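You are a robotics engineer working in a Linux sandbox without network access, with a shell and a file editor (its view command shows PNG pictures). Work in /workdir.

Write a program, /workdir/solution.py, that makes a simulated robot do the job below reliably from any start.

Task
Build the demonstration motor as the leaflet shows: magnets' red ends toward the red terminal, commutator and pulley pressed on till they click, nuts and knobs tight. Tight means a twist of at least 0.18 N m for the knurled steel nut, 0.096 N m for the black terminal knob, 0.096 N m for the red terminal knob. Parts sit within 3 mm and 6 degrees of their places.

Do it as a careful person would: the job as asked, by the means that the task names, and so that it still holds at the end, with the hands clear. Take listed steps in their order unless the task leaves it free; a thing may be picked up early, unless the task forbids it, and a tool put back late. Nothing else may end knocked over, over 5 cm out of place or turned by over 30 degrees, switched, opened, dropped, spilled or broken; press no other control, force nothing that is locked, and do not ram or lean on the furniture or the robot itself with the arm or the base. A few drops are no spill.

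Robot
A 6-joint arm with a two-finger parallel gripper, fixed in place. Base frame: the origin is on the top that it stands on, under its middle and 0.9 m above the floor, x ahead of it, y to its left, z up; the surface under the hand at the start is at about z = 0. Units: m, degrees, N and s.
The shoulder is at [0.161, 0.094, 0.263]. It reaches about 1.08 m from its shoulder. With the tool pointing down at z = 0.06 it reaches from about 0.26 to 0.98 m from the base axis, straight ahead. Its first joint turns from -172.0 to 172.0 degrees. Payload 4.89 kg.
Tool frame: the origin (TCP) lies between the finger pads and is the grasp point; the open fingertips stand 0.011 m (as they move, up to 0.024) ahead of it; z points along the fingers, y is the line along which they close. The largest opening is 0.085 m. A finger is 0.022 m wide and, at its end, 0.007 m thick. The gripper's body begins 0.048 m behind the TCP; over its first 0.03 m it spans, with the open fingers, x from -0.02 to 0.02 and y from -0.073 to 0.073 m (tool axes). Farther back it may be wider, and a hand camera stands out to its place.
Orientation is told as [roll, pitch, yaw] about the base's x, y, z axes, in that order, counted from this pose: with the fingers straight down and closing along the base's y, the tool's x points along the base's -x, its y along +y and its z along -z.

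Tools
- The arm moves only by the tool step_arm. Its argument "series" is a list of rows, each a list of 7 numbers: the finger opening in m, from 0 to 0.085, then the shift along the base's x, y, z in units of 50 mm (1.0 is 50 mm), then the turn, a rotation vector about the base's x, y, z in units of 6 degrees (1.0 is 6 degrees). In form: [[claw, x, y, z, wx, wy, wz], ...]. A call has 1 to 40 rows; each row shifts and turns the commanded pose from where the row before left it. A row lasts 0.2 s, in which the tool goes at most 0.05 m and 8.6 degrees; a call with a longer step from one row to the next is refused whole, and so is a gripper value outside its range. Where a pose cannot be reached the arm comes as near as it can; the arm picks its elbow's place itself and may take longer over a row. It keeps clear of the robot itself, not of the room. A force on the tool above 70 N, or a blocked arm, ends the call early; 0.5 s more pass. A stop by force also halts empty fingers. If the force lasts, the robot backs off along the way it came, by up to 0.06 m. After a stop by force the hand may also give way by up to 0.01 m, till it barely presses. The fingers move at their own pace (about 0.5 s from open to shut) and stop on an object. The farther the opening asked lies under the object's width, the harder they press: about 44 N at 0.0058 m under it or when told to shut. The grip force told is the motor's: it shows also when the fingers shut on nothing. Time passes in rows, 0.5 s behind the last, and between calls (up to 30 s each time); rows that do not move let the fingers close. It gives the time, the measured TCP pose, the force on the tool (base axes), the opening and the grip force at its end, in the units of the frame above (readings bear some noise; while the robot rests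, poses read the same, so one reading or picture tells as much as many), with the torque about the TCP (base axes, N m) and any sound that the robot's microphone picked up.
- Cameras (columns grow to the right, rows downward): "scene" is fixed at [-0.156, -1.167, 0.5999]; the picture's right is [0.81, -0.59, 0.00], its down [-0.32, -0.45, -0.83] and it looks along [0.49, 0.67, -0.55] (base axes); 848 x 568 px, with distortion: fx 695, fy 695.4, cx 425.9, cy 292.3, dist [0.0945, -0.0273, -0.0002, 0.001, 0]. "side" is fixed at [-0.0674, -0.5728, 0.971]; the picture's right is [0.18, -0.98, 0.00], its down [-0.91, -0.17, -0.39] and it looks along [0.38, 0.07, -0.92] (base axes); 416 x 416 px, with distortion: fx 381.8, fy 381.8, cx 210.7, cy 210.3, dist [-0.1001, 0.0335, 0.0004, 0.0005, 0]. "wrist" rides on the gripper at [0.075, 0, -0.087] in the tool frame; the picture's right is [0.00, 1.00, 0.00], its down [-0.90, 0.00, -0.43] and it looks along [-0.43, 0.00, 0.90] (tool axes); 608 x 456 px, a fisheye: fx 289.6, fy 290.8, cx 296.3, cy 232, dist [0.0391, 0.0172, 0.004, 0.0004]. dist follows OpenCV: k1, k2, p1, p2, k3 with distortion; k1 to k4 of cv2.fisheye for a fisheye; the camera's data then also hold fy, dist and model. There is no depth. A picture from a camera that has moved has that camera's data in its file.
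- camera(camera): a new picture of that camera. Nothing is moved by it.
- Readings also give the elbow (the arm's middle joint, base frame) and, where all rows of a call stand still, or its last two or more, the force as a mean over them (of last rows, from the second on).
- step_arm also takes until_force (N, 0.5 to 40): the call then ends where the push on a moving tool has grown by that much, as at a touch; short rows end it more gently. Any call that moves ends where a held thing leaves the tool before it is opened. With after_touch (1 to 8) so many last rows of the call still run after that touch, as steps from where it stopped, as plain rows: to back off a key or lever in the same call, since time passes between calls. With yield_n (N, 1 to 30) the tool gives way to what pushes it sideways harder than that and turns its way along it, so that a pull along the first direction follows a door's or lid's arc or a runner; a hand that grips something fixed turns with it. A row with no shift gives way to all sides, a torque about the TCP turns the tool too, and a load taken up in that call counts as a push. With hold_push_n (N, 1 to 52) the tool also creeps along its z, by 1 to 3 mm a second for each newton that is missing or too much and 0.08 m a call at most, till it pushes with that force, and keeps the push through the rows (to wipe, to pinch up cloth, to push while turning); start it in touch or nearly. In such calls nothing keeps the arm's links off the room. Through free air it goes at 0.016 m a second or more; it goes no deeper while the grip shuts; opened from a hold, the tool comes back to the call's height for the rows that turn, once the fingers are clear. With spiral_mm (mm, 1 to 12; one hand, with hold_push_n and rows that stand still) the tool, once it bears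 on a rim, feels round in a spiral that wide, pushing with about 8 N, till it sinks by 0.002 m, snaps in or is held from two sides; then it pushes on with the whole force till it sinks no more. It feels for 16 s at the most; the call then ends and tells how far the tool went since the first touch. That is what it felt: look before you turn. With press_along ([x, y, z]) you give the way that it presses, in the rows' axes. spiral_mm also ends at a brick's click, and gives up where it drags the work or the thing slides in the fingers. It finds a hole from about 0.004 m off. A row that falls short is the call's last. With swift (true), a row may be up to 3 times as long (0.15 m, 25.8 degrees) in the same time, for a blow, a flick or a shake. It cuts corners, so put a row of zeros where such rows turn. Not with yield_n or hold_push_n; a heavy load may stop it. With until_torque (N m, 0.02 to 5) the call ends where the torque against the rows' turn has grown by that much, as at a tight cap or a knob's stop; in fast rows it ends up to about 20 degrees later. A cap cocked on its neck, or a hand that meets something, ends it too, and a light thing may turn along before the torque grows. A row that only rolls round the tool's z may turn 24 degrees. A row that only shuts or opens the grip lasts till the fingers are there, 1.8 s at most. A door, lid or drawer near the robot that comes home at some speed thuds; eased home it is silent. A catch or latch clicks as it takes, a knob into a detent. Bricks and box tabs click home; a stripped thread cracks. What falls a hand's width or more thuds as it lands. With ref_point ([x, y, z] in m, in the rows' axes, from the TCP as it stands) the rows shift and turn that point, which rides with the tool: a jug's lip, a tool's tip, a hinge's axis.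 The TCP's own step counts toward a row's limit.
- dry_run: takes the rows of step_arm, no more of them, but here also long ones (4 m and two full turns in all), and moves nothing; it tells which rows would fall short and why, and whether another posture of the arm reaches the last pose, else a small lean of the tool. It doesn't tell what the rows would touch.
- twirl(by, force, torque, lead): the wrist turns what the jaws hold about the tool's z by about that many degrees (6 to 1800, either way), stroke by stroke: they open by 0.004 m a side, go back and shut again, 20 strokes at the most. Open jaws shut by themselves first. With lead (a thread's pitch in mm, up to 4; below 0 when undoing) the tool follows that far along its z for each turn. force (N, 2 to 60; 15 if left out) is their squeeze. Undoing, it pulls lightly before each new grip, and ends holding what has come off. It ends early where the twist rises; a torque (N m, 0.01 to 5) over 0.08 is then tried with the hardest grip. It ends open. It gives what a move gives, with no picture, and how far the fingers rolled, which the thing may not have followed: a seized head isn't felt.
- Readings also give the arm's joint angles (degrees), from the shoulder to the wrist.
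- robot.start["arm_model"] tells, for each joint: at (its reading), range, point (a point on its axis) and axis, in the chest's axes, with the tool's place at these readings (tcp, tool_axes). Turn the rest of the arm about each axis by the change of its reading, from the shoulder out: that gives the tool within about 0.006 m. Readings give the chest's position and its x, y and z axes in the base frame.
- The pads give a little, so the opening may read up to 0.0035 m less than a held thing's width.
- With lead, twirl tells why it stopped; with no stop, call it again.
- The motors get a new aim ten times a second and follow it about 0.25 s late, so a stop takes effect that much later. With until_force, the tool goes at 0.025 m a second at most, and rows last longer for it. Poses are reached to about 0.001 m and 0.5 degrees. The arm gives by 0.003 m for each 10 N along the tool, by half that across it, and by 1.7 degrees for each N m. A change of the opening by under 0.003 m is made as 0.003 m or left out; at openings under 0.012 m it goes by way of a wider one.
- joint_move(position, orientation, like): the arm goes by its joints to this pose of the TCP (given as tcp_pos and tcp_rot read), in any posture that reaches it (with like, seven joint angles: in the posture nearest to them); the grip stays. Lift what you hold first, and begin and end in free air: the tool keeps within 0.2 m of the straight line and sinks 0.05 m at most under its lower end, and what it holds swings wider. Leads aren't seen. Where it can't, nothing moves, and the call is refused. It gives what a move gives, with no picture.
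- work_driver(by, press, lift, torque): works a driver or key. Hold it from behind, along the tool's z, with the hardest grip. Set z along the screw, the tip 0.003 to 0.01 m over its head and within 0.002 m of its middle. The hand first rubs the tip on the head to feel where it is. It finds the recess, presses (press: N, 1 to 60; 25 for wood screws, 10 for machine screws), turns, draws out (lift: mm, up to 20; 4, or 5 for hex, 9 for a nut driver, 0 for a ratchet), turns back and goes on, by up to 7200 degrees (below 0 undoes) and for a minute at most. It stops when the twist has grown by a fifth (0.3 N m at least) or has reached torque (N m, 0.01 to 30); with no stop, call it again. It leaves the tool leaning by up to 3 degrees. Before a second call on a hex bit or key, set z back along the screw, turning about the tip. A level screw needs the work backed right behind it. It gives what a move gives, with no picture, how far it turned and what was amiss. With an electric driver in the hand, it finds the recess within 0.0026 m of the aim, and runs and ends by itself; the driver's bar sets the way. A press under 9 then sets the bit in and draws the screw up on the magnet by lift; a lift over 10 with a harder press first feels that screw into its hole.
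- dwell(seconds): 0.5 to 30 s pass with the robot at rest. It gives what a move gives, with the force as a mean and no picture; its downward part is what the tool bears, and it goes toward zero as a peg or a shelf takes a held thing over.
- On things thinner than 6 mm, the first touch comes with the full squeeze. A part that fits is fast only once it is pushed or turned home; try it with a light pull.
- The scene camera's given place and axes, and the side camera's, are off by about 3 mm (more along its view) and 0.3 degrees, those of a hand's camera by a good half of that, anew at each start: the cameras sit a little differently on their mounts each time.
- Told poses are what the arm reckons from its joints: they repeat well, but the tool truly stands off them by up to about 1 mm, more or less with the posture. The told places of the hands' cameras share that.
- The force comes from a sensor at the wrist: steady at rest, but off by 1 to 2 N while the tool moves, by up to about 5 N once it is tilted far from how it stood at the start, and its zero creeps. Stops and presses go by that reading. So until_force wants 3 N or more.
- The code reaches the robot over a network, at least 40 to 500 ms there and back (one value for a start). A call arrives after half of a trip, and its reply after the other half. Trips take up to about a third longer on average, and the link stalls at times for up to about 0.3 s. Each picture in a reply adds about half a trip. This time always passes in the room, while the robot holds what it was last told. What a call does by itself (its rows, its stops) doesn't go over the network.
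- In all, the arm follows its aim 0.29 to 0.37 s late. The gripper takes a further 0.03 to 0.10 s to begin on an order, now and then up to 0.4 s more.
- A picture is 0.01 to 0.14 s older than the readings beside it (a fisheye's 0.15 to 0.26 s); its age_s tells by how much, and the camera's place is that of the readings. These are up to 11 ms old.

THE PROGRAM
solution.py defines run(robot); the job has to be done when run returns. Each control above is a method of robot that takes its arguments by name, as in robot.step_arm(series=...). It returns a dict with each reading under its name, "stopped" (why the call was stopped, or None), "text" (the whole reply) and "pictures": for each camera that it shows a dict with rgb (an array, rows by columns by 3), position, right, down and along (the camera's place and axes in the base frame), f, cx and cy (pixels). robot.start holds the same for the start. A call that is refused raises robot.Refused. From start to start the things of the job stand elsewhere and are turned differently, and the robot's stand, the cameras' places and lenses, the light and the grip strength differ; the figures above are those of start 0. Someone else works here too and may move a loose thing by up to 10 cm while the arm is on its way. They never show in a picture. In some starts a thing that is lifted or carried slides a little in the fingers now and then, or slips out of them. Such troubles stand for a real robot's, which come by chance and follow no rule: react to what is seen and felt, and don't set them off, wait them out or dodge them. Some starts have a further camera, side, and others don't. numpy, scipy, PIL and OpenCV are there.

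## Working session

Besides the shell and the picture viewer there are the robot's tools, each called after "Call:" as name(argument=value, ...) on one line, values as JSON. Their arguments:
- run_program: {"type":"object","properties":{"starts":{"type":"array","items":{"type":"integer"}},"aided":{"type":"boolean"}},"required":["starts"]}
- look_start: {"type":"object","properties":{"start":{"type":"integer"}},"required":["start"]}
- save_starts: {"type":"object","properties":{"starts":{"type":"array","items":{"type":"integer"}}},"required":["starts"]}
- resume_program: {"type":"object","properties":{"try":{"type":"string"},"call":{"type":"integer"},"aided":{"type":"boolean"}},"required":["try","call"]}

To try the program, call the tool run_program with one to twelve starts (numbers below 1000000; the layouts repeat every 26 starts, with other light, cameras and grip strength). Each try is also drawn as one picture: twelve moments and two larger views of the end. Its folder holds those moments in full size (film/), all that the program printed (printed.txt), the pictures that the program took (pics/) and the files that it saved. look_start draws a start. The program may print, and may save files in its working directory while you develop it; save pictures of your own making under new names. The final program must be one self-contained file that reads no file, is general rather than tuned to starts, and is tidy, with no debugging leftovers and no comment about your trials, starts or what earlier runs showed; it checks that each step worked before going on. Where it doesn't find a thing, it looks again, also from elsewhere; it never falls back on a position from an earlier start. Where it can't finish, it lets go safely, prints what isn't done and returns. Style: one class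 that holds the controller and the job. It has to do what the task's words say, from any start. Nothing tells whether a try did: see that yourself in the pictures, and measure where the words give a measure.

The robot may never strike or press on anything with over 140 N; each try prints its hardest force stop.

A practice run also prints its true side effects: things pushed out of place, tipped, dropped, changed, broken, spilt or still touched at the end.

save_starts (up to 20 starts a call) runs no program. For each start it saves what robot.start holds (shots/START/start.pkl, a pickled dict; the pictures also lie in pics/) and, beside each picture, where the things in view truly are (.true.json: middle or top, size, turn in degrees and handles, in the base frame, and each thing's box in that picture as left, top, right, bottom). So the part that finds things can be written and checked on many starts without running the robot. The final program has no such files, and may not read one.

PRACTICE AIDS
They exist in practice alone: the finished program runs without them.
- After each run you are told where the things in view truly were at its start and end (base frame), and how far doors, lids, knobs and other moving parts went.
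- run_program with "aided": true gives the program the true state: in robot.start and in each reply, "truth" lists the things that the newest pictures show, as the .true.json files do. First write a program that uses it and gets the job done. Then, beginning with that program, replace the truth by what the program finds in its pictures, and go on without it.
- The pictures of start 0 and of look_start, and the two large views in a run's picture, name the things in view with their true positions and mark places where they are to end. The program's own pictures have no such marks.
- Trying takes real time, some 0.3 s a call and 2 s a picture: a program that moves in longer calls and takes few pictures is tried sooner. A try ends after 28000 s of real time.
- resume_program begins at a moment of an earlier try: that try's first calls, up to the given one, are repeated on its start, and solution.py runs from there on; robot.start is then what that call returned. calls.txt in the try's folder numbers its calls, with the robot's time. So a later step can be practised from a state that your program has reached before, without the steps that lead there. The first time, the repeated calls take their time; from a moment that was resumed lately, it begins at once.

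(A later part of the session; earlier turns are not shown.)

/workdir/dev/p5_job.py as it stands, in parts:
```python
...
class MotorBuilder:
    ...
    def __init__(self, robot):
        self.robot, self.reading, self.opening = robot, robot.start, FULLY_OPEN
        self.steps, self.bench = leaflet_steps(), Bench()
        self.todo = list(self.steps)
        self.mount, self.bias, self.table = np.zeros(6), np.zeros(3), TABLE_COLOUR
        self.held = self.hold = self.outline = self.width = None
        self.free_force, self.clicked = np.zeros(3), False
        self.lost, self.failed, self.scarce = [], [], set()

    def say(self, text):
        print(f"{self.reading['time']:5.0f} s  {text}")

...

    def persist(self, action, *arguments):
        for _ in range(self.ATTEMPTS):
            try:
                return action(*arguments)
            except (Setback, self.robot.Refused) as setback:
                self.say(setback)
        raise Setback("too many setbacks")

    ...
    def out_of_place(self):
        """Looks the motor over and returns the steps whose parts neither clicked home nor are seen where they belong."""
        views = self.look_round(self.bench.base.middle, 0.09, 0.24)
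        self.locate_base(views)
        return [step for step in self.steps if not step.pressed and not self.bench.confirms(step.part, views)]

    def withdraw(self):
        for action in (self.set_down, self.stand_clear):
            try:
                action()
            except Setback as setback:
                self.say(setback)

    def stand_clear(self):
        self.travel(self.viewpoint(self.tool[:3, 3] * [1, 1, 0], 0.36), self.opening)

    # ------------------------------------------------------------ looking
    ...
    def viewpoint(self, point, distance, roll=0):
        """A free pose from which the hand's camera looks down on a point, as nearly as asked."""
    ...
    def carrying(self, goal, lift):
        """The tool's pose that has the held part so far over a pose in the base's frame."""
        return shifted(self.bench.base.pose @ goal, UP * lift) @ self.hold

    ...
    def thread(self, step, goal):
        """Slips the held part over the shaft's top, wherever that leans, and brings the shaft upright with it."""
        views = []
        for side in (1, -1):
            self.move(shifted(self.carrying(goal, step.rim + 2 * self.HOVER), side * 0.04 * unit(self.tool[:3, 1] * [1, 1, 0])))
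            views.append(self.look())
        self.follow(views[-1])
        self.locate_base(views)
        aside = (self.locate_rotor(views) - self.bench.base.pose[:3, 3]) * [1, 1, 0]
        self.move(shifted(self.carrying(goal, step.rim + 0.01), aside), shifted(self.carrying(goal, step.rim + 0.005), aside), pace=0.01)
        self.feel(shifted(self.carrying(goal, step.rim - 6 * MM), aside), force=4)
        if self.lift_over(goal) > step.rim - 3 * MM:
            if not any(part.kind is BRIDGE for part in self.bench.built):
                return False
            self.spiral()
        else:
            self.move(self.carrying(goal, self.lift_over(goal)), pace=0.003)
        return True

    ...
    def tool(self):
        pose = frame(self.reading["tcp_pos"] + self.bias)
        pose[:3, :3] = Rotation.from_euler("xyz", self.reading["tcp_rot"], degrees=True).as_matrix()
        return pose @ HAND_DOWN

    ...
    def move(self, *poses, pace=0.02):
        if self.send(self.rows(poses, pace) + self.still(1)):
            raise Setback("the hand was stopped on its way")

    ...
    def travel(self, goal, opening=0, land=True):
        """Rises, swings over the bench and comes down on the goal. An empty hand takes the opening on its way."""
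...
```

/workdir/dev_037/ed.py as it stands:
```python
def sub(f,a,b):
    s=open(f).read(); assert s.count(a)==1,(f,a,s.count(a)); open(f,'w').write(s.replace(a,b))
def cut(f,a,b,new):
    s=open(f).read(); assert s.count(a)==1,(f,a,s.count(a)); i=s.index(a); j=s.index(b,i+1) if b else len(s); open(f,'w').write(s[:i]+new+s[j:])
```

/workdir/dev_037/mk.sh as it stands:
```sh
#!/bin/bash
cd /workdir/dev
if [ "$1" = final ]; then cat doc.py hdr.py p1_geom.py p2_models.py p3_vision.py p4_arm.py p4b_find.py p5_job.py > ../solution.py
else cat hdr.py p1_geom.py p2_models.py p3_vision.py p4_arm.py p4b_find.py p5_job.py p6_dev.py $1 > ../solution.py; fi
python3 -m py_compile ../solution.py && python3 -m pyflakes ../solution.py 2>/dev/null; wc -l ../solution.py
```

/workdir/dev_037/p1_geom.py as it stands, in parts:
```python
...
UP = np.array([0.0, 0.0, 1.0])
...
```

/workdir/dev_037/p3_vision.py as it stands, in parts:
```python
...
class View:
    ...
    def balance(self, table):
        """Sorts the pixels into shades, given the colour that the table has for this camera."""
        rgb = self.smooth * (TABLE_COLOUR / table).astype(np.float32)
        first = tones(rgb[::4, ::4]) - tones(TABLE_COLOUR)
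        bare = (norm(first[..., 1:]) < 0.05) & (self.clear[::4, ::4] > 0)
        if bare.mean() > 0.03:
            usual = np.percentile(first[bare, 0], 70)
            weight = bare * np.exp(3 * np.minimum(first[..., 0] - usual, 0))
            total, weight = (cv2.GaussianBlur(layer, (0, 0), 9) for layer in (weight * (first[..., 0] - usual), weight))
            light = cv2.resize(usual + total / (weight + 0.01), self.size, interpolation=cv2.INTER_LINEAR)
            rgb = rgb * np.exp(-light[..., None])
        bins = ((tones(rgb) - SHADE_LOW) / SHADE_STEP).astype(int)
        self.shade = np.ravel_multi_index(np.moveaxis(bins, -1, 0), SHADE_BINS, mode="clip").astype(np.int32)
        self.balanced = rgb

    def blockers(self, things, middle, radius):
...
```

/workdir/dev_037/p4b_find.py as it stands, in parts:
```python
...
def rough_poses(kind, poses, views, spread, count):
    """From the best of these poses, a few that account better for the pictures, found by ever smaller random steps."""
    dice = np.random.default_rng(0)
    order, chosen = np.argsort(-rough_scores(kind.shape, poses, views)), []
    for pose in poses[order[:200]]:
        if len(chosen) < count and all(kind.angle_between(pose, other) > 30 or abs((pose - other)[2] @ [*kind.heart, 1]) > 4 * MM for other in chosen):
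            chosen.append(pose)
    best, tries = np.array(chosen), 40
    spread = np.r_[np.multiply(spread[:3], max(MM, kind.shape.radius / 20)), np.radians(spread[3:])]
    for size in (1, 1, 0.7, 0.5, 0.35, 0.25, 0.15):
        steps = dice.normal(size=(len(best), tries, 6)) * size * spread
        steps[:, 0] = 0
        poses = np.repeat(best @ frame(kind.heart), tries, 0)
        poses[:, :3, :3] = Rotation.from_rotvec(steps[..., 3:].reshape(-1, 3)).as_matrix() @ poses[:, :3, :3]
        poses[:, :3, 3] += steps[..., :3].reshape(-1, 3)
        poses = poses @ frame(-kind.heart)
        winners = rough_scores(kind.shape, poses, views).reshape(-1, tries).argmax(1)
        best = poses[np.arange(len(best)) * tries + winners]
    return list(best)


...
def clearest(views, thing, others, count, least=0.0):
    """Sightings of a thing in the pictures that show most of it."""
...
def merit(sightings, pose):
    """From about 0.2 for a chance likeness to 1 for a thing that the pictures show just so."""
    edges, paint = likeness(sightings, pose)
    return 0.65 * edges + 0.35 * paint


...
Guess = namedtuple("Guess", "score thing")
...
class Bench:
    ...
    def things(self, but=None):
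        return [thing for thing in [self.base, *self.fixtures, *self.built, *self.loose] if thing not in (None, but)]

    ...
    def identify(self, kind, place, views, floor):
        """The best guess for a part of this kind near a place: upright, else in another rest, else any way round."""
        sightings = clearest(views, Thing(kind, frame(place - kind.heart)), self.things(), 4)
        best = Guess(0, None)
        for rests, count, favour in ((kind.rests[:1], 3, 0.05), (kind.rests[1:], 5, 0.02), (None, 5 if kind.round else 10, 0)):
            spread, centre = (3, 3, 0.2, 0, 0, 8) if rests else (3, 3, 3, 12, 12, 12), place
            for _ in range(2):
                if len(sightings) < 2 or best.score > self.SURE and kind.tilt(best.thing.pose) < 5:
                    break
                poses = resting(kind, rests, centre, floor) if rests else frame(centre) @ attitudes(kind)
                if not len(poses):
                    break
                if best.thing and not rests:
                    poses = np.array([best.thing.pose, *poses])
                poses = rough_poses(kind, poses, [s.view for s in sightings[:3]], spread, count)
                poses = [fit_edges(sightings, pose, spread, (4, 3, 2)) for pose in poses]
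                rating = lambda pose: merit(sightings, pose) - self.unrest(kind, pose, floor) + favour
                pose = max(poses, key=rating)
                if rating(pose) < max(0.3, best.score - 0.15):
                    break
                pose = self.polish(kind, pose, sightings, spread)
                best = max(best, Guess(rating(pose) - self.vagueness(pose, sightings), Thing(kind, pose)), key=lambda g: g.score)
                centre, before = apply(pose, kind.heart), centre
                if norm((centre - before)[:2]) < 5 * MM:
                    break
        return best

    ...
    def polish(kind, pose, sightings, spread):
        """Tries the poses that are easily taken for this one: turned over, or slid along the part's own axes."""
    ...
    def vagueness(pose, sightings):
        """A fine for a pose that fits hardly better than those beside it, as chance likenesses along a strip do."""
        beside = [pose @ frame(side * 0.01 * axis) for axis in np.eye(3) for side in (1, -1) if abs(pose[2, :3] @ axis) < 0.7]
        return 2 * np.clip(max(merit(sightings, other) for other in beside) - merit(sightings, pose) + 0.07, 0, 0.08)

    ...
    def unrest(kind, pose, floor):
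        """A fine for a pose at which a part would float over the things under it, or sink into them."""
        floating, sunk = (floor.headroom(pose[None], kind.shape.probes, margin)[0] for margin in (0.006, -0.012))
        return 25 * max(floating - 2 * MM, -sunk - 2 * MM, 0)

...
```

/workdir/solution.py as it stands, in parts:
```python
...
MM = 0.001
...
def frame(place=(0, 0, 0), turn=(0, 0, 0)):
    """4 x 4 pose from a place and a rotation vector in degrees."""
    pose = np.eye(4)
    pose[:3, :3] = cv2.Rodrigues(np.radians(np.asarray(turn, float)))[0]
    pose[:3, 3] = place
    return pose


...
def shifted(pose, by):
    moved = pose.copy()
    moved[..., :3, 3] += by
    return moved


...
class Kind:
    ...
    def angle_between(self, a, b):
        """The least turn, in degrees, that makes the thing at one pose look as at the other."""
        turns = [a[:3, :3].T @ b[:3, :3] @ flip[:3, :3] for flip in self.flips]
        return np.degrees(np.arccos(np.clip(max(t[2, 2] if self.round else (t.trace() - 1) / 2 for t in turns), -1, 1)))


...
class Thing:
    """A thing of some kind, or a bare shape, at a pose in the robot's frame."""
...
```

```bash
cd /workdir/dev; python3 - <<'E'
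from ed import sub
sub('p3_vision.py',"        self.balanced = rgb\n","")
sub('p4b_find.py',"""        if len(chosen) < count and all(kind.angle_between(pose, other) > 30 or abs((pose - other)[2] @ [*kind.heart, 1]) > 4 * MM for other in chosen):
""","""        if len(chosen) < count and all(kind.angle_between(pose, other) > 30 or abs((pose - other)[2] @ [*kind.heart, 1]) > 4 * MM
                                       for other in chosen):
""")
sub('p5_job.py',"""        self.move(shifted(self.carrying(goal, step.rim + 0.01), aside), shifted(self.carrying(goal, step.rim + 0.005), aside), pace=0.01)
""","""        self.move(*(shifted(self.carrying(goal, step.rim + lift), aside) for lift in (0.01, 0.005)), pace=0.01)
""")
sub('p4b_find.py',"""                rating = lambda pose: merit(sightings, pose) - self.unrest(kind, pose, floor) + favour
                pose = max(poses, key=rating)
                if rating(pose) < max(0.3, best.score - 0.15):
                    break
                pose = self.polish(kind, pose, sightings, spread)
                best = max(best, Guess(rating(pose) - self.vagueness(pose, sightings), Thing(kind, pose)), key=lambda g: g.score)
""","""                pose = max(poses, key=rating)
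                if rating(pose) + favour < max(0.3, best.score - 0.15):
                    break
                pose = self.polish(kind, pose, sightings, spread)
                score = rating(pose) + favour - self.vagueness(pose, sightings)
                best = max(best, Guess(score, Thing(kind, pose)), key=lambda g: g.score)
""")
sub('p4b_find.py',"""        sightings = clearest(views, Thing(kind, frame(place - kind.heart)), self.things(), 4)
        best = Guess(0, None)
""","""        def rating(pose):
            return merit(sightings, pose) - self.unrest(kind, pose, floor)

        sightings = clearest(views, Thing(kind, frame(place - kind.heart)), self.things(), 4)
        best = Guess(0, None)
""")
E
./mk.sh final; cd ..; python3 - <<'E'
import ast,collections
src=open('solution.py').read(); t=ast.parse(src)
loads=collections.Counter(); defs=[]
for n in ast.walk(t):
    if isinstance(n,ast.Name):
        if isinstance(n.ctx,ast.Load): loads[n.id]+=1
        else: defs.append((n.id,n.lineno))
    elif isinstance(n,ast.Attribute):
        if isinstance(n.ctx,ast.Load): loads[n.attr]+=1
        else: defs.append((n.attr,n.lineno))
    elif isinstance(n,(ast.FunctionDef,ast.ClassDef)): defs.append((n.name,n.lineno))
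    elif isinstance(n,ast.arg): defs.append((n.arg,n.lineno))
print([d for d in defs if not loads[d[0]] and not d[0].startswith('_')])
# unused args per function
for n in ast.walk(t):
    if isinstance(n,ast.FunctionDef):
        used={m.id for m in ast.walk(n) if isinstance(m,ast.Name) and isinstance(m.ctx,ast.Load)}
        un=[a.arg for a in n.args.args if a.arg not in used and a.arg!='self']
        st={m.id for m in ast.walk(n) if isinstance(m,ast.Name) and isinstance(m.ctx,ast.Store)}-used-{'_'}
        if un or st: print(n.name,un,st)
E
grep -n -i -E "open\(|print\(|start [0-9]|trial|layout|debug|truth|TODO" solution.py | cut -c1-160; grep -n "#" solution.py | cut -c1-140; grep -n "\.swing" solution.py | cut -c1-120
```

```text
2200 ../solution.py
[]
drawn_edges ['eye'] set()
1408:        self.todo = list(self.steps)
1415:        print(f"{self.reading['time']:5.0f} s  {text}")
1423:                if self.todo:
1425:            self.todo = self.todo or self.out_of_place()
1429:        self.say("not done: " + ", ".join(step.name for step in self.todo) if self.todo else "the motor is built")
1441:        step = self.todo[0]
1450:        self.say(f"{self.todo.pop(0).name}: done")
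1487:        self.todo = [other for other in self.steps if other is step or other in self.todo]
24:# ---------------------------------------------------------------- poses
98:# ---------------------------------------------------------------- shapes (drawn in mm)
261:# ---------------------------------------------------------------- the kit and the bench (mm)
428:# ---------------------------------------------------------------- the hand
460:# ---------------------------------------------------------------- pictures
465:# For each paint, blobs of (share, three mean tones, their three spreads) once the picture is balanced.
761:# ---------------------------------------------------------------- the arm
862:# ---------------------------------------------------------------- free space
978:# ---------------------------------------------------------------- finding things
1335:# ---------------------------------------------------------------- the leaflet's steps
1387:# ---------------------------------------------------------------- the controller and the job
1417:    # ------------------------------------------------------------ the job
1510:    # ------------------------------------------------------------ looking
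1702:    # ------------------------------------------------------------ planning
1826:    # ------------------------------------------------------------ handling
2095:    # ------------------------------------------------------------ moving
797:        self.swing = np.degrees(swing)
1346:        self.name, self.kind, self.on_shaft, self.pressed, self.swing = name, kind, on_shaft, pressed, swing
1905:        entry = turned(goal, step.pose[:3, 1] * step.swing, step.pose[:3, 3])
1916:                    if step.swing:
```

```bash
cd /workdir/dev; python3 - <<'E'
from ed import sub
sub('p4_arm.py',"        self.swing = np.degrees(swing)\n","")
f='p5_job.py'
sub(f,"self.todo = self.todo or self.out_of_place()","self.todo = self.todo or self.persist(self.out_of_place)")
sub(f,"        self.lost, self.failed, self.scarce = [], [], set()\n","        self.lost, self.failed, self.scarce = [], [], set()\n        self.mishaps = (Setback, ValueError, robot.Refused)\n")
sub(f,"            except (Setback, self.robot.Refused) as setback:\n                self.say(setback)\n","            except self.mishaps as mishap:\n                self.say(mishap)\n")
sub(f,"                action()\n            except Setback as setback:\n                self.say(setback)\n","                action()\n            except self.mishaps as mishap:\n                self.say(mishap)\n")
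sub(f,"        self.travel(self.viewpoint(self.tool[:3, 3] * [1, 1, 0], 0.36), self.opening)\n",
"        above = self.viewpoint(self.tool[:3, 3] * [1, 1, 0], 0.36)\n        self.travel(shifted(self.tool, UP * 0.1) if above is None else above, self.opening)\n")
sub(f,"""        for _ in range(self.ATTEMPTS):
            try:
                return action(*arguments)""","""        for _ in range(self.ATTEMPTS):
            try:
                return action()""")
sub(f,"def persist(self, action, *arguments):","def persist(self, action):")
E
grep -n "persist\|swing\|Refused" p6_dev.py; ./mk.sh final; cd ..; python3 -c "import solution; print('ok')"; grep -n "Refused" -r runs/0*/printed.txt runs/03*/log.txt | head -3; cat dev/tall.py
```

```text
10:    def __init__(s, robot): s.r = robot; s.start = robot.start; s.Refused = robot.Refused; s.states = []; s.npic = 0; s.n = 0; s.pending = []; s.t0 = time.time()
21:            who = [f.name for f in traceback.extract_stack()[:-1] if f.name not in ("send", "persist", "build", "run", "<module>", "advance", "wrapper", "bring", "_run_code", "_run_module_as_main")][-3:]
2201 ../solution.py
ok
runs/004_start0/printed.txt:1:['Refused', 'start']
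runs/010_start0/printed.txt:16:    raise Refused(got["refused"])
runs/010_start0/printed.txt:17:Refused: 0.0851 is not a number from 0 to 0.085
from tp import *
G=[]; old=Bench.identify
def ident(s,*a):
    g=old(s,*a); G.append(g); return g
Bench.identify=ident
F=pickle.load(open('furn.pkl','rb'))
for S in map(int,sys.argv[1:]):
    B,V=load_views(S); b=Bench(); b.base=Thing(BASE,B); t0=time.time(); b.find_fixtures(V); G.clear()
    pickle.dump([(t.kind.name,t.pose) for t in b.fixtures[1:]],open('/tmp/furn%d.pkl'%S,'wb'))
    print(S,[(t.kind.name[:6],*((inverse(B)@t.pose)[:2,3]*1000).round().tolist(),round(float(yaw_of(inverse(B)@t.pose)),1)) for t in b.fixtures[1:]])
    b.find_parts(V,b.LOW,b.HIGH,np.arange(0.008, 0.05, 0.009)); T=truth(S); line='   %.0fs '%(time.time()-t0); sc={id(g.thing):g.score for g in G}
    for t in b.loose:
        m=min(T,key=lambda o:norm(o.middle-t.middle)); d=norm(m.middle-t.middle); line+='%s %.2f'%(t.kind.name[-4:],sc[id(t)])
        ok=m.kind is t.kind and d<.003 and abs(uptilt(t)-min(m.tilt,180-m.tilt))<6 and (m.tilt>3 or t.kind.angle_between(t.pose,m.pose)<6)
        if t.kind in (PULLEY,RED_KNOB) and d>.02: line+=' t%.0f'%uptilt(t)
        elif not ok: line+=' BAD(%s d%.0f t%.0f/%.0f a%.0f)'%(m.kind.name[-4:],d*1000,uptilt(t),m.tilt,t.kind.angle_between(t.pose,m.pose))
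        line+=', '
    rej=[g for g in G if g.thing and g.thing not in b.loose and g.score>.4 and distinct([g],b.loose)]
    print(line,'MISSING' if len(b.loose)<18 else '',[k.name for k in PARTS if b.missing(k)],'rej',[(g.thing.kind.name[-4:],round(float(g.score),2)) for g in rej],flush=True)
    pickle.dump([(t.kind.name,t.pose) for t in b.loose],open('/tmp/loose%d.pkl'%S,'wb'))
```

```bash
cd /workdir/dev; cat lib.py; timeout 500 python3 tall.py 3 9 2>&1 | cut -c1-420
```

```text
import sys,time,pickle,os
for _f in ('hdr','p1_geom','p2_models','p3_vision','p4_arm','p4b_find','p5_job'):
    exec(compile(open('/workdir/dev/%s.py'%_f).read(),'/workdir/dev/'+_f+'.py','exec'))
from tl import save,tile,plane,Cam,load
Traceback (most recent call last):
  File "/workdir/dev/tall.py", line 8, in <module>
    B,V=load_views(S); b=Bench(); b.base=Thing(BASE,B); t0=time.time(); b.find_fixtures(V); G.clear()
        ~~~~~~~~~~^^^
  File "/workdir/dev/tf.py", line 4, in load_views
    _,V=views(S); c=R[S]
        ~~~~~^^^
  File "/workdir/dev/data.py", line 16, in views
    L=pickle.load(open('/workdir/runs/008_start%d/log.pkl'%S,'rb')); return L['B'],[mkv(d) for d in L['views']]
                  ~~~~^^^^^^^^^^^^^^^^^^^^^^^^^^^^^^^^^^^^^^^^^^^^
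FileNotFoundError: [Errno 2] No such file or directory: '/workdir/runs/008_start3/log.pkl'
```

```bash
cd /workdir/dev; ls -d ../runs/008_*; S=$(ls -d ../runs/008_* | sed 's/.*start//' | head -2 | tr '\n' ' '); timeout 500 python3 tall.py $S 2>&1 | cut -c1-420
```

```text
../runs/008_start27
../runs/008_start28
../runs/008_start31
../runs/008_start33
../runs/008_start35
../runs/008_start39
../runs/008_start41
../runs/008_start45
../runs/008_start46
../runs/008_start48
../runs/008_start49
../runs/008_start50
Traceback (most recent call last):
  File "/workdir/dev/tall.py", line 8, in <module>
    B,V=load_views(S); b=Bench(); b.base=Thing(BASE,B); t0=time.time(); b.find_fixtures(V); G.clear()
        ~~~~~~~~~~^^^
  File "/workdir/dev/tf.py", line 4, in load_views
    _,V=views(S); c=R[S]
                    ~^^^
KeyError: 27
```

```bash
cd /workdir/dev; cat data.py tf.py tp.py | cut -c1-200
```

```text
from lib import *
import json,glob
np.set_printoptions(precision=2,suppress=True,linewidth=200)
STARTS=(28,31,33,35,39,41,45,46,48,49,50)
NAMES={'bearing cup':CUP,'wound rotor':ROTOR,'pole shoe':SHOE,'bar magnet':MAGNET,'brush holder':BRUSH,'bridge pillar':PILLAR,'bearing bridge':BRIDGE,'flanged bush':BUSH,'copper commutator':COMMUTATOR
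def truth(S):
    out={}
    for f in glob.glob('/workdir/shots/%d/pics/*.true.json'%(S%26)):
        for t in json.load(open(f))['things']:
            k=NAMES.get(t['name'])
            if k is None: continue
            T=flat(*t['centre'],t['yaw'])@frame(-k.shape.middle); th=Thing(k,T); th.tilt=t['tilt']; out[tuple(t['centre'])]=th
    return list(out.values())
def mkv(d): v=View(d,.085); v.picture=d; return v
def views(S):
    L=pickle.load(open('/workdir/runs/008_start%d/log.pkl'%S,'rb')); return L['B'],[mkv(d) for d in L['views']]
def draw(things,v,size=None,pad=10,gam=.75):
    uv=[v.project(apply(t.pose,t.shape.edges['point'][t.shape.drawn_edges(apply(inverse(t.pose),v.eye))])) for t in things]; a=np.vstack(uv)
    if size: lo,hi=a.min(0)-pad,a.max(0)+pad; z=size/max(hi-lo); lo=(lo+hi)/2-size/z/2; dim=(size,size)
    else: lo=np.zeros(2); z=1.5; dim=tuple(int(k) for k in v.size*z)
    im=cv2.warpAffine((255*(v.picture['rgb']/255.)**gam).astype(np.uint8),np.array([[z,0,-lo[0]*z],[0,z,-lo[1]*z]]),dim,flags=cv2.INTER_CUBIC)
    for p in (a-lo)*z:
        if abs(p).max()<3000: cv2.circle(im,tuple(int(q*16) for q in p),10,(255,0,255),-1,cv2.LINE_AA,4)
    return im
from data import *
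R=pickle.load(open('cal.pkl','rb'))
def load_views(S):
    _,V=views(S); c=R[S]
    for v in V: v.mount(c['mount']); v.balance(c['table'])
    return c['B'],V
def best_views(V,p,n):
    return sorted([v for v in V if v.sees(p)],key=lambda v:norm(v.eye-p))[:n]
if __name__=='__main__':
  out_all={}
  for S in STARTS[:int(sys.argv[1])]:
    B,V=load_views(S); t0=time.time(); out=[]
    things=[Thing(BASE.shape,B,BASE)]; line=''
    for kinds,z in (((PLAIN_TRAY,FITTED_TRAY),.009),)*2+(((RACK,),.018),)+(((LEAFLET,),0),)*2:
        sw=Sweep(V,B,(-.9,-.35),(.55,.5),.005,[z]); ter=Terrain(things,B[:3,3],1.0,.004)
        sc,at=sw.footprint(kinds[0],ter.under(sw.points,.01)==0); res=[]
        for kind in kinds:
            for yaw in (0,180):
                pose=at@flat(yaw=yaw)@frame(-kind.shape.middle*[1,1,0]); t=Thing(kind.shape,pose,kind); pts=apply(pose,kind.shape.few_faces['point'])
                vs=sorted(V,key=lambda v:-(v.sees(pts)/norm(pts-v.eye)).sum())[:4]
                sg=[Sighting(t,v,things) for v in vs]; t.pose=fit_edges(sg,pose,(5,5,0,0,0,1.5),(6,4,3,2)); l=sum(s.match(t.pose) for s in sg); res.append((l[1]-.4*l[0],t,likeness(sg,t.pose)))
        res.sort(key=lambda r:-r[0]); l,t,lk=res[0]; things.append(t); q=inverse(B)@t.pose
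        line+=' | %s %.2f (%.0f %.0f %.0f) %.2f d%.0f'%(t.kind.name[:6],sc,*(q[:2,3]*1000),yaw_of(q),lk[0],l-res[1][0])
    print(S,line,'%.1f'%(time.time()-t0)); out_all[S]=[(t.kind.name,t.pose) for t in things]
  pickle.dump(out_all,open('furn.pkl','wb'))
from tf import *
FK={k.name:k for k in (PLAIN_TRAY,FITTED_TRAY,RACK,LEAFLET)}
def bench(S):
    B,V=load_views(S); b=Bench(); b.base=Thing(BASE,B); b.fixtures+=[Thing(FK[n],p) for n,p in pickle.load(open('/tmp/furn%d.pkl'%S,'rb'))]; return b,V
def uptilt(t): return min(tilt_of(t.pose@f) for f in t.kind.flips)
if __name__=='__main__':
  for S in map(int,sys.argv[1:]):
    b,V=bench(S); t0=time.time(); DEBUG.clear(); b.find_parts(V,b.LOW,b.HIGH,[.008,.017,.026,.035,.046]); T=truth(S); line='%d %.0fs n%d '%(S,time.time()-t0,len(DEBUG)); sc={id(g.thing):g.score for g 
    for t in b.loose:
        m=min(T,key=lambda o:norm(o.middle-t.middle)); d=norm(m.middle-t.middle); line+='%s %.2f'%(t.kind.name[-4:],sc[id(t)])
        ok=m.kind is t.kind and d<.003 and abs(uptilt(t)-min(m.tilt,180-m.tilt))<6 and (m.tilt>3 or t.kind.angle_between(t.pose,m.pose)<6)
        if t.kind in (PULLEY,RED_KNOB) and d>.02: line+=' t%.0f'%uptilt(t)
        elif not ok: line+=' BAD(%s d%.0f t%.0f/%.0f a%.0f)'%(m.kind.name[-4:],d*1000,uptilt(t),m.tilt,t.kind.angle_between(t.pose,m.pose))
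        line+=', '
    rej=[g for g in DEBUG if g.thing and g.thing not in b.loose and g.score>.4 and not b.overlaps(g.thing)]
    print(line,'MISSING' if len(b.loose)<18 else '',[k.name for k in PARTS if b.missing(k)],'rej',[(g.thing.kind.name[-4:],round(float(g.score),2)) for g in rej])
    pickle.dump([(t.kind.name,t.pose) for t in b.loose],open('/tmp/loose%d.pkl'%S,'wb'))
```

```bash
cd /workdir/dev; timeout 500 python3 tall.py 28 35 2>&1 | cut -c1-460; cd ..; md5sum solution.py
```

```text
28 [('tray', -212.0, 35.0, 0.0), ('tray w', 221.0, 22.0, -1.3), ('rack', -378.0, 30.0, -179.9), ('leafle', 2.0, 208.0, 0.1), ('leafle', -616.0, 209.0, -0.2)]
   22s idge 0.89, gnet 0.86, gnet 0.83, otor 0.82, lder 0.71, lder 0.71, llar 0.70, llar 0.70, shoe 0.79, shoe 0.73, lley 0.74 t0,  nut 0.76,  nut 0.71, ator 0.62, knob 0.83 t0, knob 0.76, bush 0.80,  cup 0.74,   [] rej []
35 [('tray', -212.0, 35.0, -0.0), ('tray w', 239.0, 30.0, 1.0), ('rack', -379.0, 30.0, 180.0), ('leafle', -12.0, 208.0, 0.1), ('leafle', -618.0, 209.0, -0.2)]
   15s idge 0.93, gnet 0.91, gnet 0.89, otor 0.85, lder 0.83, lder 0.83, llar 0.82, llar 0.81, shoe 0.92, shoe 0.81, lley 0.69 t49,  nut 0.90,  nut 0.84, ator 0.69, knob 0.90 t0, knob 0.85, bush 0.86,  cup 0.86,   [] rej []
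1b0579242c48783e0bdc71811e9f18ad  solution.py
```

Call:
run_program(starts=[200,201,202,203])

```text
start 200: the program ran to its end; ended at 1282 s after 557 calls; force stops 0; side effects: none; picture: runs/038_start200/film.png
truly, at the start (base frame, m): bearing cup middle [0.078, -0.716, 0.01], turned -167.0 degrees; wound rotor middle [0.511, -0.37, 0.059], turned 101.0 degrees; pole shoe middle [0.294, -0.453, 0.032], turned 135.0 degrees; bar magnet middle [0.23, -0.38, 0.017], turned -100.0 degrees; brush holder middle [0.329, -0.818, 0.043], turned 90.0 degrees; bridge pillar middle [0.382, -0.804, 0.048], turned -90.0 degrees; pole shoe middle [0.192, -0.319, 0.023], turned -81.0 degrees; bar magnet middle [0.08, -0.654, 0.008], turned 30.0 degrees; brush holder middle [0.275, -0.818, 0.043], turned 90.0 degrees; bridge pillar middle [0.382, -0.87, 0.048], turned -90.0 degrees; bearing bridge middle [0.267, -0.875, 0.022], turned -90.0 degrees; flanged bush middle [0.173, -0.838, 0.018], turned 145.0 degrees; copper commutator middle [0.023, -0.56, 0.008], turned -36.0 degrees; knurled steel nut middle [-0.01, -0.835, 0.007], turned -164.0 degrees; black terminal knob middle [0.079, -0.471, 0.009], turned -18.0 degrees; knurled steel nut middle [0.361, -0.945, 0.007], turned 93.0 degrees
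truly, at the end (base frame, m): bearing cup middle [0.231, -0.625, 0.03], turned -120.0 degrees; wound rotor middle [0.231, -0.625, 0.083], turned 60.0 degrees; pole shoe middle [0.232, -0.594, 0.043], turned 90.0 degrees; bar magnet middle [0.231, -0.699, 0.046], turned -90.0 degrees; brush holder middle [0.202, -0.599, 0.054], turned 140.0 degrees; bridge pillar middle [0.283, -0.625, 0.059], turned -133.0 degrees; pole shoe middle [0.231, -0.655, 0.043], turned -90.0 degrees; bar magnet middle [0.232, -0.55, 0.046], turned -90.0 degrees; brush holder middle [0.262, -0.65, 0.054], turned -40.0 degrees; bridge pillar middle [0.18, -0.625, 0.059], turned -150.0 degrees; bearing bridge middle [0.231, -0.624, 0.101], turned -90.0 degrees; flanged bush middle [0.231, -0.625, 0.107], turned 145.0 degrees; copper commutator middle [0.231, -0.625, 0.08], turned -32.0 degrees; knurled steel nut middle [0.284, -0.625, 0.112], turned -178.0 degrees; black terminal knob middle [0.184, -0.528, 0.037], turned 0.0 degrees; knurled steel nut middle [0.18, -0.624, 0.112], turned 36.0 degrees
  121 s  bearing cup: done
  178 s  first pole shoe: done
  204 s  second pole shoe: done
  231 s  first magnet: done
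  262 s  second magnet: done
  297 s  rotor: done
  358 s  commutator: done
  391 s  first brush holder: done
  424 s  second brush holder: done
  457 s  first pillar: done
  485 s  second pillar: done
  527 s  bridge: done
  561 s  flanged bush: done
  712 s  first nut: done
  858 s  second nut: done
  906 s  pulley: done
 1088 s  red knob: done
 1264 s  black knob: done
 1282 s  the motor is built

start 201: the program ran to its end; ended at 1525 s after 614 calls; force stops 0; side effects: none; picture: runs/038_start201/film.png
truly, at the start (base frame, m): bearing cup middle [0.507, -0.397, 0.01], turned -154.0 degrees; wound rotor middle [0.662, -0.169, 0.059], turned -86.0 degrees; pole shoe middle [0.441, -0.096, 0.023], turned 158.0 degrees; bar magnet middle [0.312, -0.202, 0.008], turned 146.0 degrees; brush holder middle [0.854, -0.429, 0.043], turned 129.0 degrees; bridge pillar middle [0.887, -0.384, 0.048], turned -51.0 degrees; pole shoe middle [0.42, -0.268, 0.027], turned 143.0 degrees; bar magnet middle [0.795, -0.225, 0.008], turned -29.0 degrees; brush holder middle [0.812, -0.463, 0.043], turned 129.0 degrees; bridge pillar middle [0.928, -0.436, 0.048], turned -51.0 degrees; bearing bridge middle [0.842, -0.512, 0.022], turned -51.0 degrees; flanged bush middle [0.632, -0.444, 0.009], turned -41.0 degrees; copper commutator middle [0.57, -0.42, 0.008], turned 122.0 degrees; knurled steel nut middle [0.945, -0.528, 0.007], turned -6.0 degrees; black terminal knob middle [0.651, 0.092, 0.009], turned 53.0 degrees; knurled steel nut middle [0.561, -0.497, 0.007], turned 25.0 degrees
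truly, at the end (base frame, m): bearing cup middle [0.64, -0.313, 0.03], turned -104.0 degrees; wound rotor middle [0.64, -0.313, 0.083], turned -104.0 degrees; pole shoe middle [0.661, -0.335, 0.043], turned -45.0 degrees; bar magnet middle [0.587, -0.26, 0.046], turned -44.0 degrees; brush holder middle [0.601, -0.316, 0.054], turned -175.0 degrees; bridge pillar middle [0.676, -0.276, 0.059], turned -86.0 degrees; pole shoe middle [0.619, -0.291, 0.043], turned 135.0 degrees; bar magnet middle [0.693, -0.366, 0.046], turned -45.0 degrees; brush holder middle [0.679, -0.309, 0.054], turned 5.0 degrees; bridge pillar middle [0.603, -0.349, 0.059], turned -43.0 degrees; bearing bridge middle [0.639, -0.313, 0.101], turned 135.0 degrees; flanged bush middle [0.64, -0.313, 0.107], turned 26.0 degrees; copper commutator middle [0.64, -0.313, 0.08], turned 66.0 degrees; knurled steel nut middle [0.603, -0.35, 0.112], turned -63.0 degrees; black terminal knob middle [0.538, -0.279, 0.037], turned -4.0 degrees; knurled steel nut middle [0.677, -0.276, 0.112], turned 14.0 degrees
  129 s  bearing cup: done
  179 s  first pole shoe: done
  179 s  moving the pole shoe to where it can be taken better
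  262 s  second pole shoe: done
  291 s  first magnet: done
  345 s  second magnet: done
  381 s  rotor: done
  448 s  commutator: done
  485 s  first brush holder: done
  520 s  second brush holder: done
  553 s  first pillar: done
  584 s  second pillar: done
  627 s  bridge: done
  674 s  flanged bush: done
  824 s  first nut: done
  824 s  moving the knurled nut to where it can be taken better
 1011 s  second nut: done
 1035 s  moving the pulley to where it can be taken better
 1126 s  pulley: done
 1318 s  red knob: done
 1504 s  black knob: done
 1524 s  the motor is built

start 202: the program ran to its end; ended at 1363 s after 592 calls; force stops 0; side effects: none; picture: runs/038_start202/film.png
truly, at the start (base frame, m): bearing cup middle [0.535, -0.004, 0.009], turned 36.0 degrees; wound rotor middle [0.562, -0.467, 0.059], turned 53.0 degrees; pole shoe middle [0.466, -0.122, 0.032], turned -34.0 degrees; bar magnet middle [0.357, -0.274, 0.008], turned 83.0 degrees; brush holder middle [0.867, -0.386, 0.043], turned 132.0 degrees; bridge pillar middle [0.897, -0.34, 0.048], turned -48.0 degrees; pole shoe middle [0.772, -0.3, 0.023], turned -104.0 degrees; bar magnet middle [0.664, -0.171, 0.008], turned -164.0 degrees; brush holder middle [0.827, -0.422, 0.043], turned 132.0 degrees; bridge pillar middle [0.941, -0.389, 0.048], turned -48.0 degrees; bearing bridge middle [0.859, -0.47, 0.022], turned -48.0 degrees; flanged bush middle [0.652, -0.567, 0.009], turned -68.0 degrees; copper commutator middle [0.578, -0.17, 0.017], turned -161.0 degrees; knurled steel nut middle [0.764, -0.488, 0.016], turned 129.0 degrees; black terminal knob middle [0.555, -0.395, 0.009], turned 36.0 degrees; knurled steel nut middle [0.709, -0.588,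 0.007], turned -52.0 degrees
truly, at the end (base frame, m): bearing cup middle [0.64, -0.313, 0.03], turned 115.0 degrees; wound rotor middle [0.64, -0.313, 0.083], turned 62.0 degrees; pole shoe middle [0.661, -0.334, 0.043], turned -45.0 degrees; bar magnet middle [0.587, -0.26, 0.046], turned -45.0 degrees; brush holder middle [0.601, -0.316, 0.054], turned -175.0 degrees; bridge pillar middle [0.677, -0.276, 0.059], turned -96.0 degrees; pole shoe middle [0.619, -0.292, 0.043], turned 135.0 degrees; bar magnet middle [0.693, -0.366, 0.046], turned -45.0 degrees; brush holder middle [0.679, -0.309, 0.054], turned 5.0 degrees; bridge pillar middle [0.603, -0.35, 0.059], turned -49.0 degrees; bearing bridge middle [0.64, -0.313, 0.101], turned 135.0 degrees; flanged bush middle [0.64, -0.313, 0.107], turned -55.0 degrees; copper commutator middle [0.64, -0.313, 0.08], turned -149.0 degrees; knurled steel nut middle [0.677, -0.276, 0.112], turned 123.0 degrees; black terminal knob middle [0.538, -0.278, 0.037], turned 25.0 degrees; knurled steel nut middle [0.603, -0.349, 0.112], turned -96.0 degrees
   96 s  moving the bearing cup to where it can be taken better
  162 s  bearing cup: done
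  192 s  first pole shoe: done
  224 s  second pole shoe: done
  266 s  first magnet: done
  314 s  second magnet: done
  347 s  rotor: done
  405 s  commutator: done
  438 s  first brush holder: done
  470 s  second brush holder: done
  501 s  first pillar: done
  528 s  second pillar: done
  567 s  bridge: done
  583 s  taking the flanged bush: the fingers didn't close on it as they should
  647 s  flanged bush: done
  783 s  first nut: done
  929 s  second nut: done
  976 s  pulley: done
 1167 s  red knob: done
 1345 s  black knob: done
 1363 s  the motor is built

start 203: the program ran to its end; ended at 1262 s after 579 calls; force stops 0; side effects: none; picture: runs/038_start203/film.png
truly, at the start (base frame, m): bearing cup middle [0.542, -0.424, 0.01], turned -36.0 degrees; wound rotor middle [0.368, -0.474, 0.068], turned -11.0 degrees; pole shoe middle [0.07, -0.31, 0.023], turned -52.0 degrees; bar magnet middle [0.289, -0.44, 0.017], turned -136.0 degrees; brush holder middle [0.329, -0.818, 0.043], turned 90.0 degrees; bridge pillar middle [0.382, -0.804, 0.048], turned -90.0 degrees; pole shoe middle [0.084, -0.53, 0.023], turned 31.0 degrees; bar magnet middle [0.22, -0.356, 0.017], turned -45.0 degrees; brush holder middle [0.275, -0.818, 0.043], turned 90.0 degrees; bridge pillar middle [0.382, -0.87, 0.048], turned -90.0 degrees; bearing bridge middle [0.267, -0.875, 0.022], turned -90.0 degrees; flanged bush middle [0.165, -0.955, 0.009], turned -31.0 degrees; copper commutator middle [0.35, -0.403, 0.017], turned -90.0 degrees; knurled steel nut middle [0.054, -0.878, 0.007], turned -39.0 degrees; black terminal knob middle [0.028, -0.641, 0.009], turned -66.0 degrees; knurled steel nut middle [0.111, -0.631, 0.007], turned -7.0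 degrees
truly, at the end (base frame, m): wound rotor middle [0.231, -0.624, 0.083], turned -38.0 degrees; pole shoe middle [0.231, -0.594, 0.043], turned 90.0 degrees; bar magnet middle [0.232, -0.55, 0.046], turned -90.0 degrees; brush holder middle [0.201, -0.599, 0.054], turned 140.0 degrees; bridge pillar middle [0.283, -0.625, 0.059], turned -137.0 degrees; pole shoe middle [0.231, -0.655, 0.043], turned -91.0 degrees; bar magnet middle [0.23, -0.699, 0.046], turned -91.0 degrees; brush holder middle [0.261, -0.649, 0.054], turned -41.0 degrees; bridge pillar middle [0.179, -0.624, 0.059], turned -148.0 degrees; bearing bridge middle [0.23, -0.624, 0.101], turned -91.0 degrees; flanged bush middle [0.231, -0.624, 0.107], turned -37.0 degrees; copper commutator middle [0.231, -0.624, 0.08], turned -152.0 degrees; knurled steel nut middle [0.283, -0.625, 0.112], turned -55.0 degrees; black terminal knob middle [0.184, -0.528, 0.037], turned -50.0 degrees; knurled steel nut middle [0.179, -0.624, 0.112], turned -5.0 degrees; red terminal knob middle [0.182, -0.72, 0.037], turned 3.0 degrees
  116 s  bearing cup: done
  165 s  first pole shoe: done
  172 s  something isn't where it was
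  222 s  second pole shoe: done
  259 s  first magnet: done
  282 s  second magnet: done
  300 s  the rotor slipped out of the fingers
  350 s  rotor: done
  404 s  commutator: done
  434 s  first brush holder: done
  463 s  second brush holder: done
  494 s  first pillar: done
  519 s  second pillar: done
  557 s  bridge: done
  587 s  flanged bush: done
  723 s  first nut: done
  871 s  second nut: done
  912 s  pulley: done
 1084 s  red knob: done
 1246 s  black knob: done
 1262 s  the motor is built
```

View /workdir/runs/038_start203/film.png

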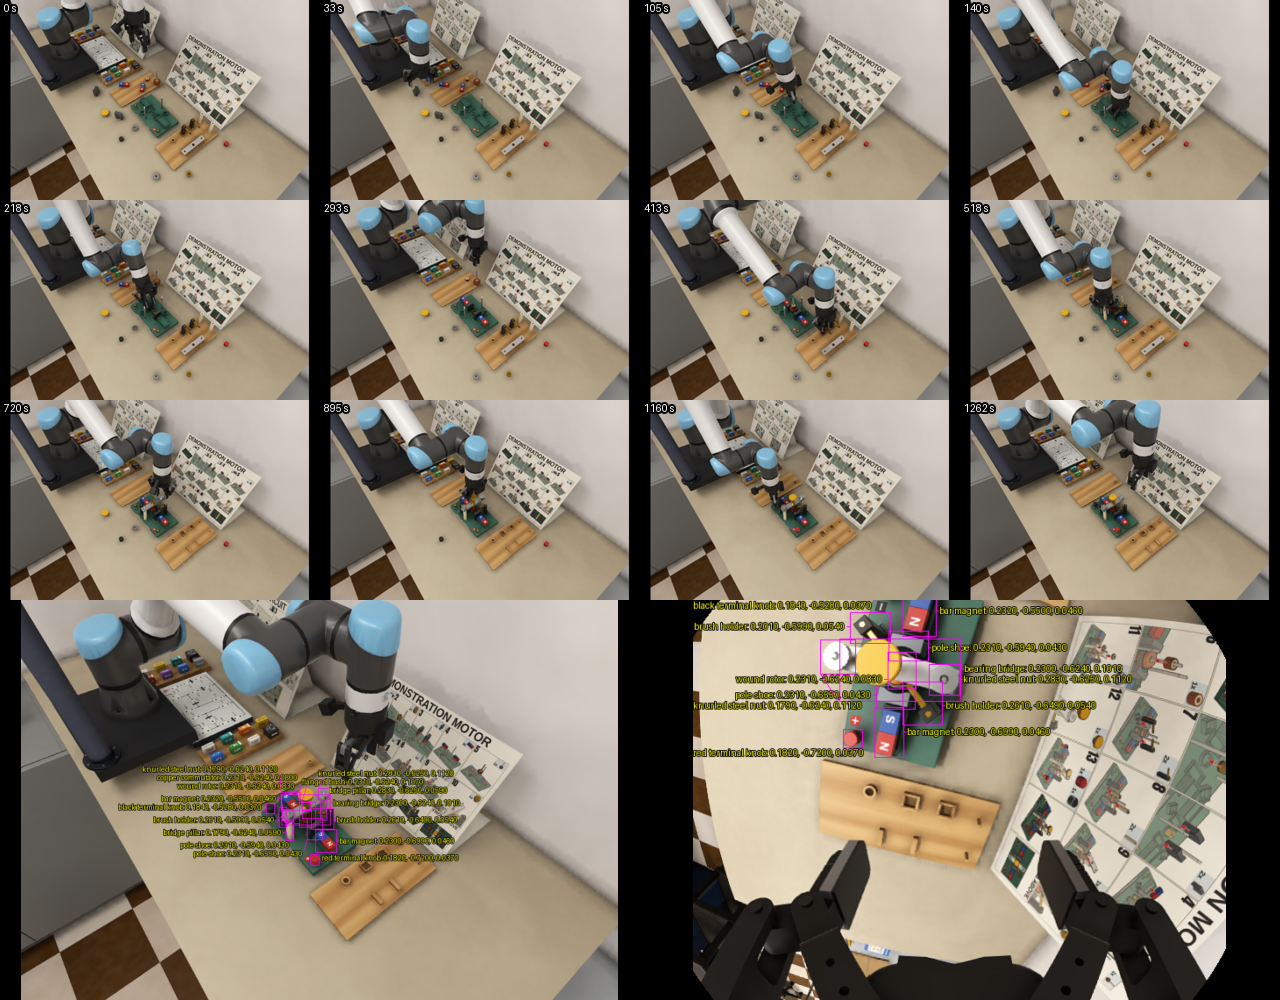

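```bash
cd /workdir; ls runs/038_start203 runs/038_start203/film; ls runs/038_start203/pics | tail -4; grep -n twirl runs/038_start203/calls.txt | cut -c1-260 | head -30; tail -3 runs/038_start203/calls.txt | cut -c1-200
```

```text
runs/038_start203:
calls.txt
film
film.png
pics
printed.txt
solution.py

runs/038_start203/film:
00_0s.png
01_33s.png
02_105s.png
03_140s.png
04_218s.png
05_293s.png
06_413s.png
07_518s.png
08_720s.png
09_895s.png
10_1160s.png
11_1262s.png
626_wrist.json
626_wrist.png
628_wrist.json
628_wrist.png
350:350 691.6 s twirl
353:353 709.7 s twirl
356:356 720.3 s twirl
395:395 820.6 s twirl
398:398 849.2 s twirl
401:401 867.9 s twirl
494:494 1041.7 s twirl
497:497 1052.5 s twirl
500:500 1067.4 s twirl
503:503 1081.2 s twirl
560:560 1210.2 s twirl
563:563 1227.8 s twirl
566:566 1244.0 s twirl
577 1258.7 s step_arm
578 1258.7 s camera
579 1262.3 s step_arm
```

```bash
cd /workdir; cat > dev/ends.py <<'E'
import sys,glob,cv2,numpy as np
ims=[]
for r in sys.argv[1:]:
    p=sorted(glob.glob('/workdir/runs/%s/pics/*_wrist.png'%r),key=lambda s:int(s.split('/')[-1].split('_')[0]))
    row=[]
    for f in p[-2:]:
        im=cv2.imread(f); im=cv2.resize(im[20:330,100:510],None,fx=1.15,fy=1.15); row.append(im)
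    im=np.hstack(row); cv2.putText(im,r,(5,20),0,0.6,(0,0,255),2); ims.append(im)
cv2.imwrite('/tmp/ends.png',np.vstack(ims))
E
python3 dev/ends.py 038_start200 038_start201 038_start202
```

```text
(no output)
```

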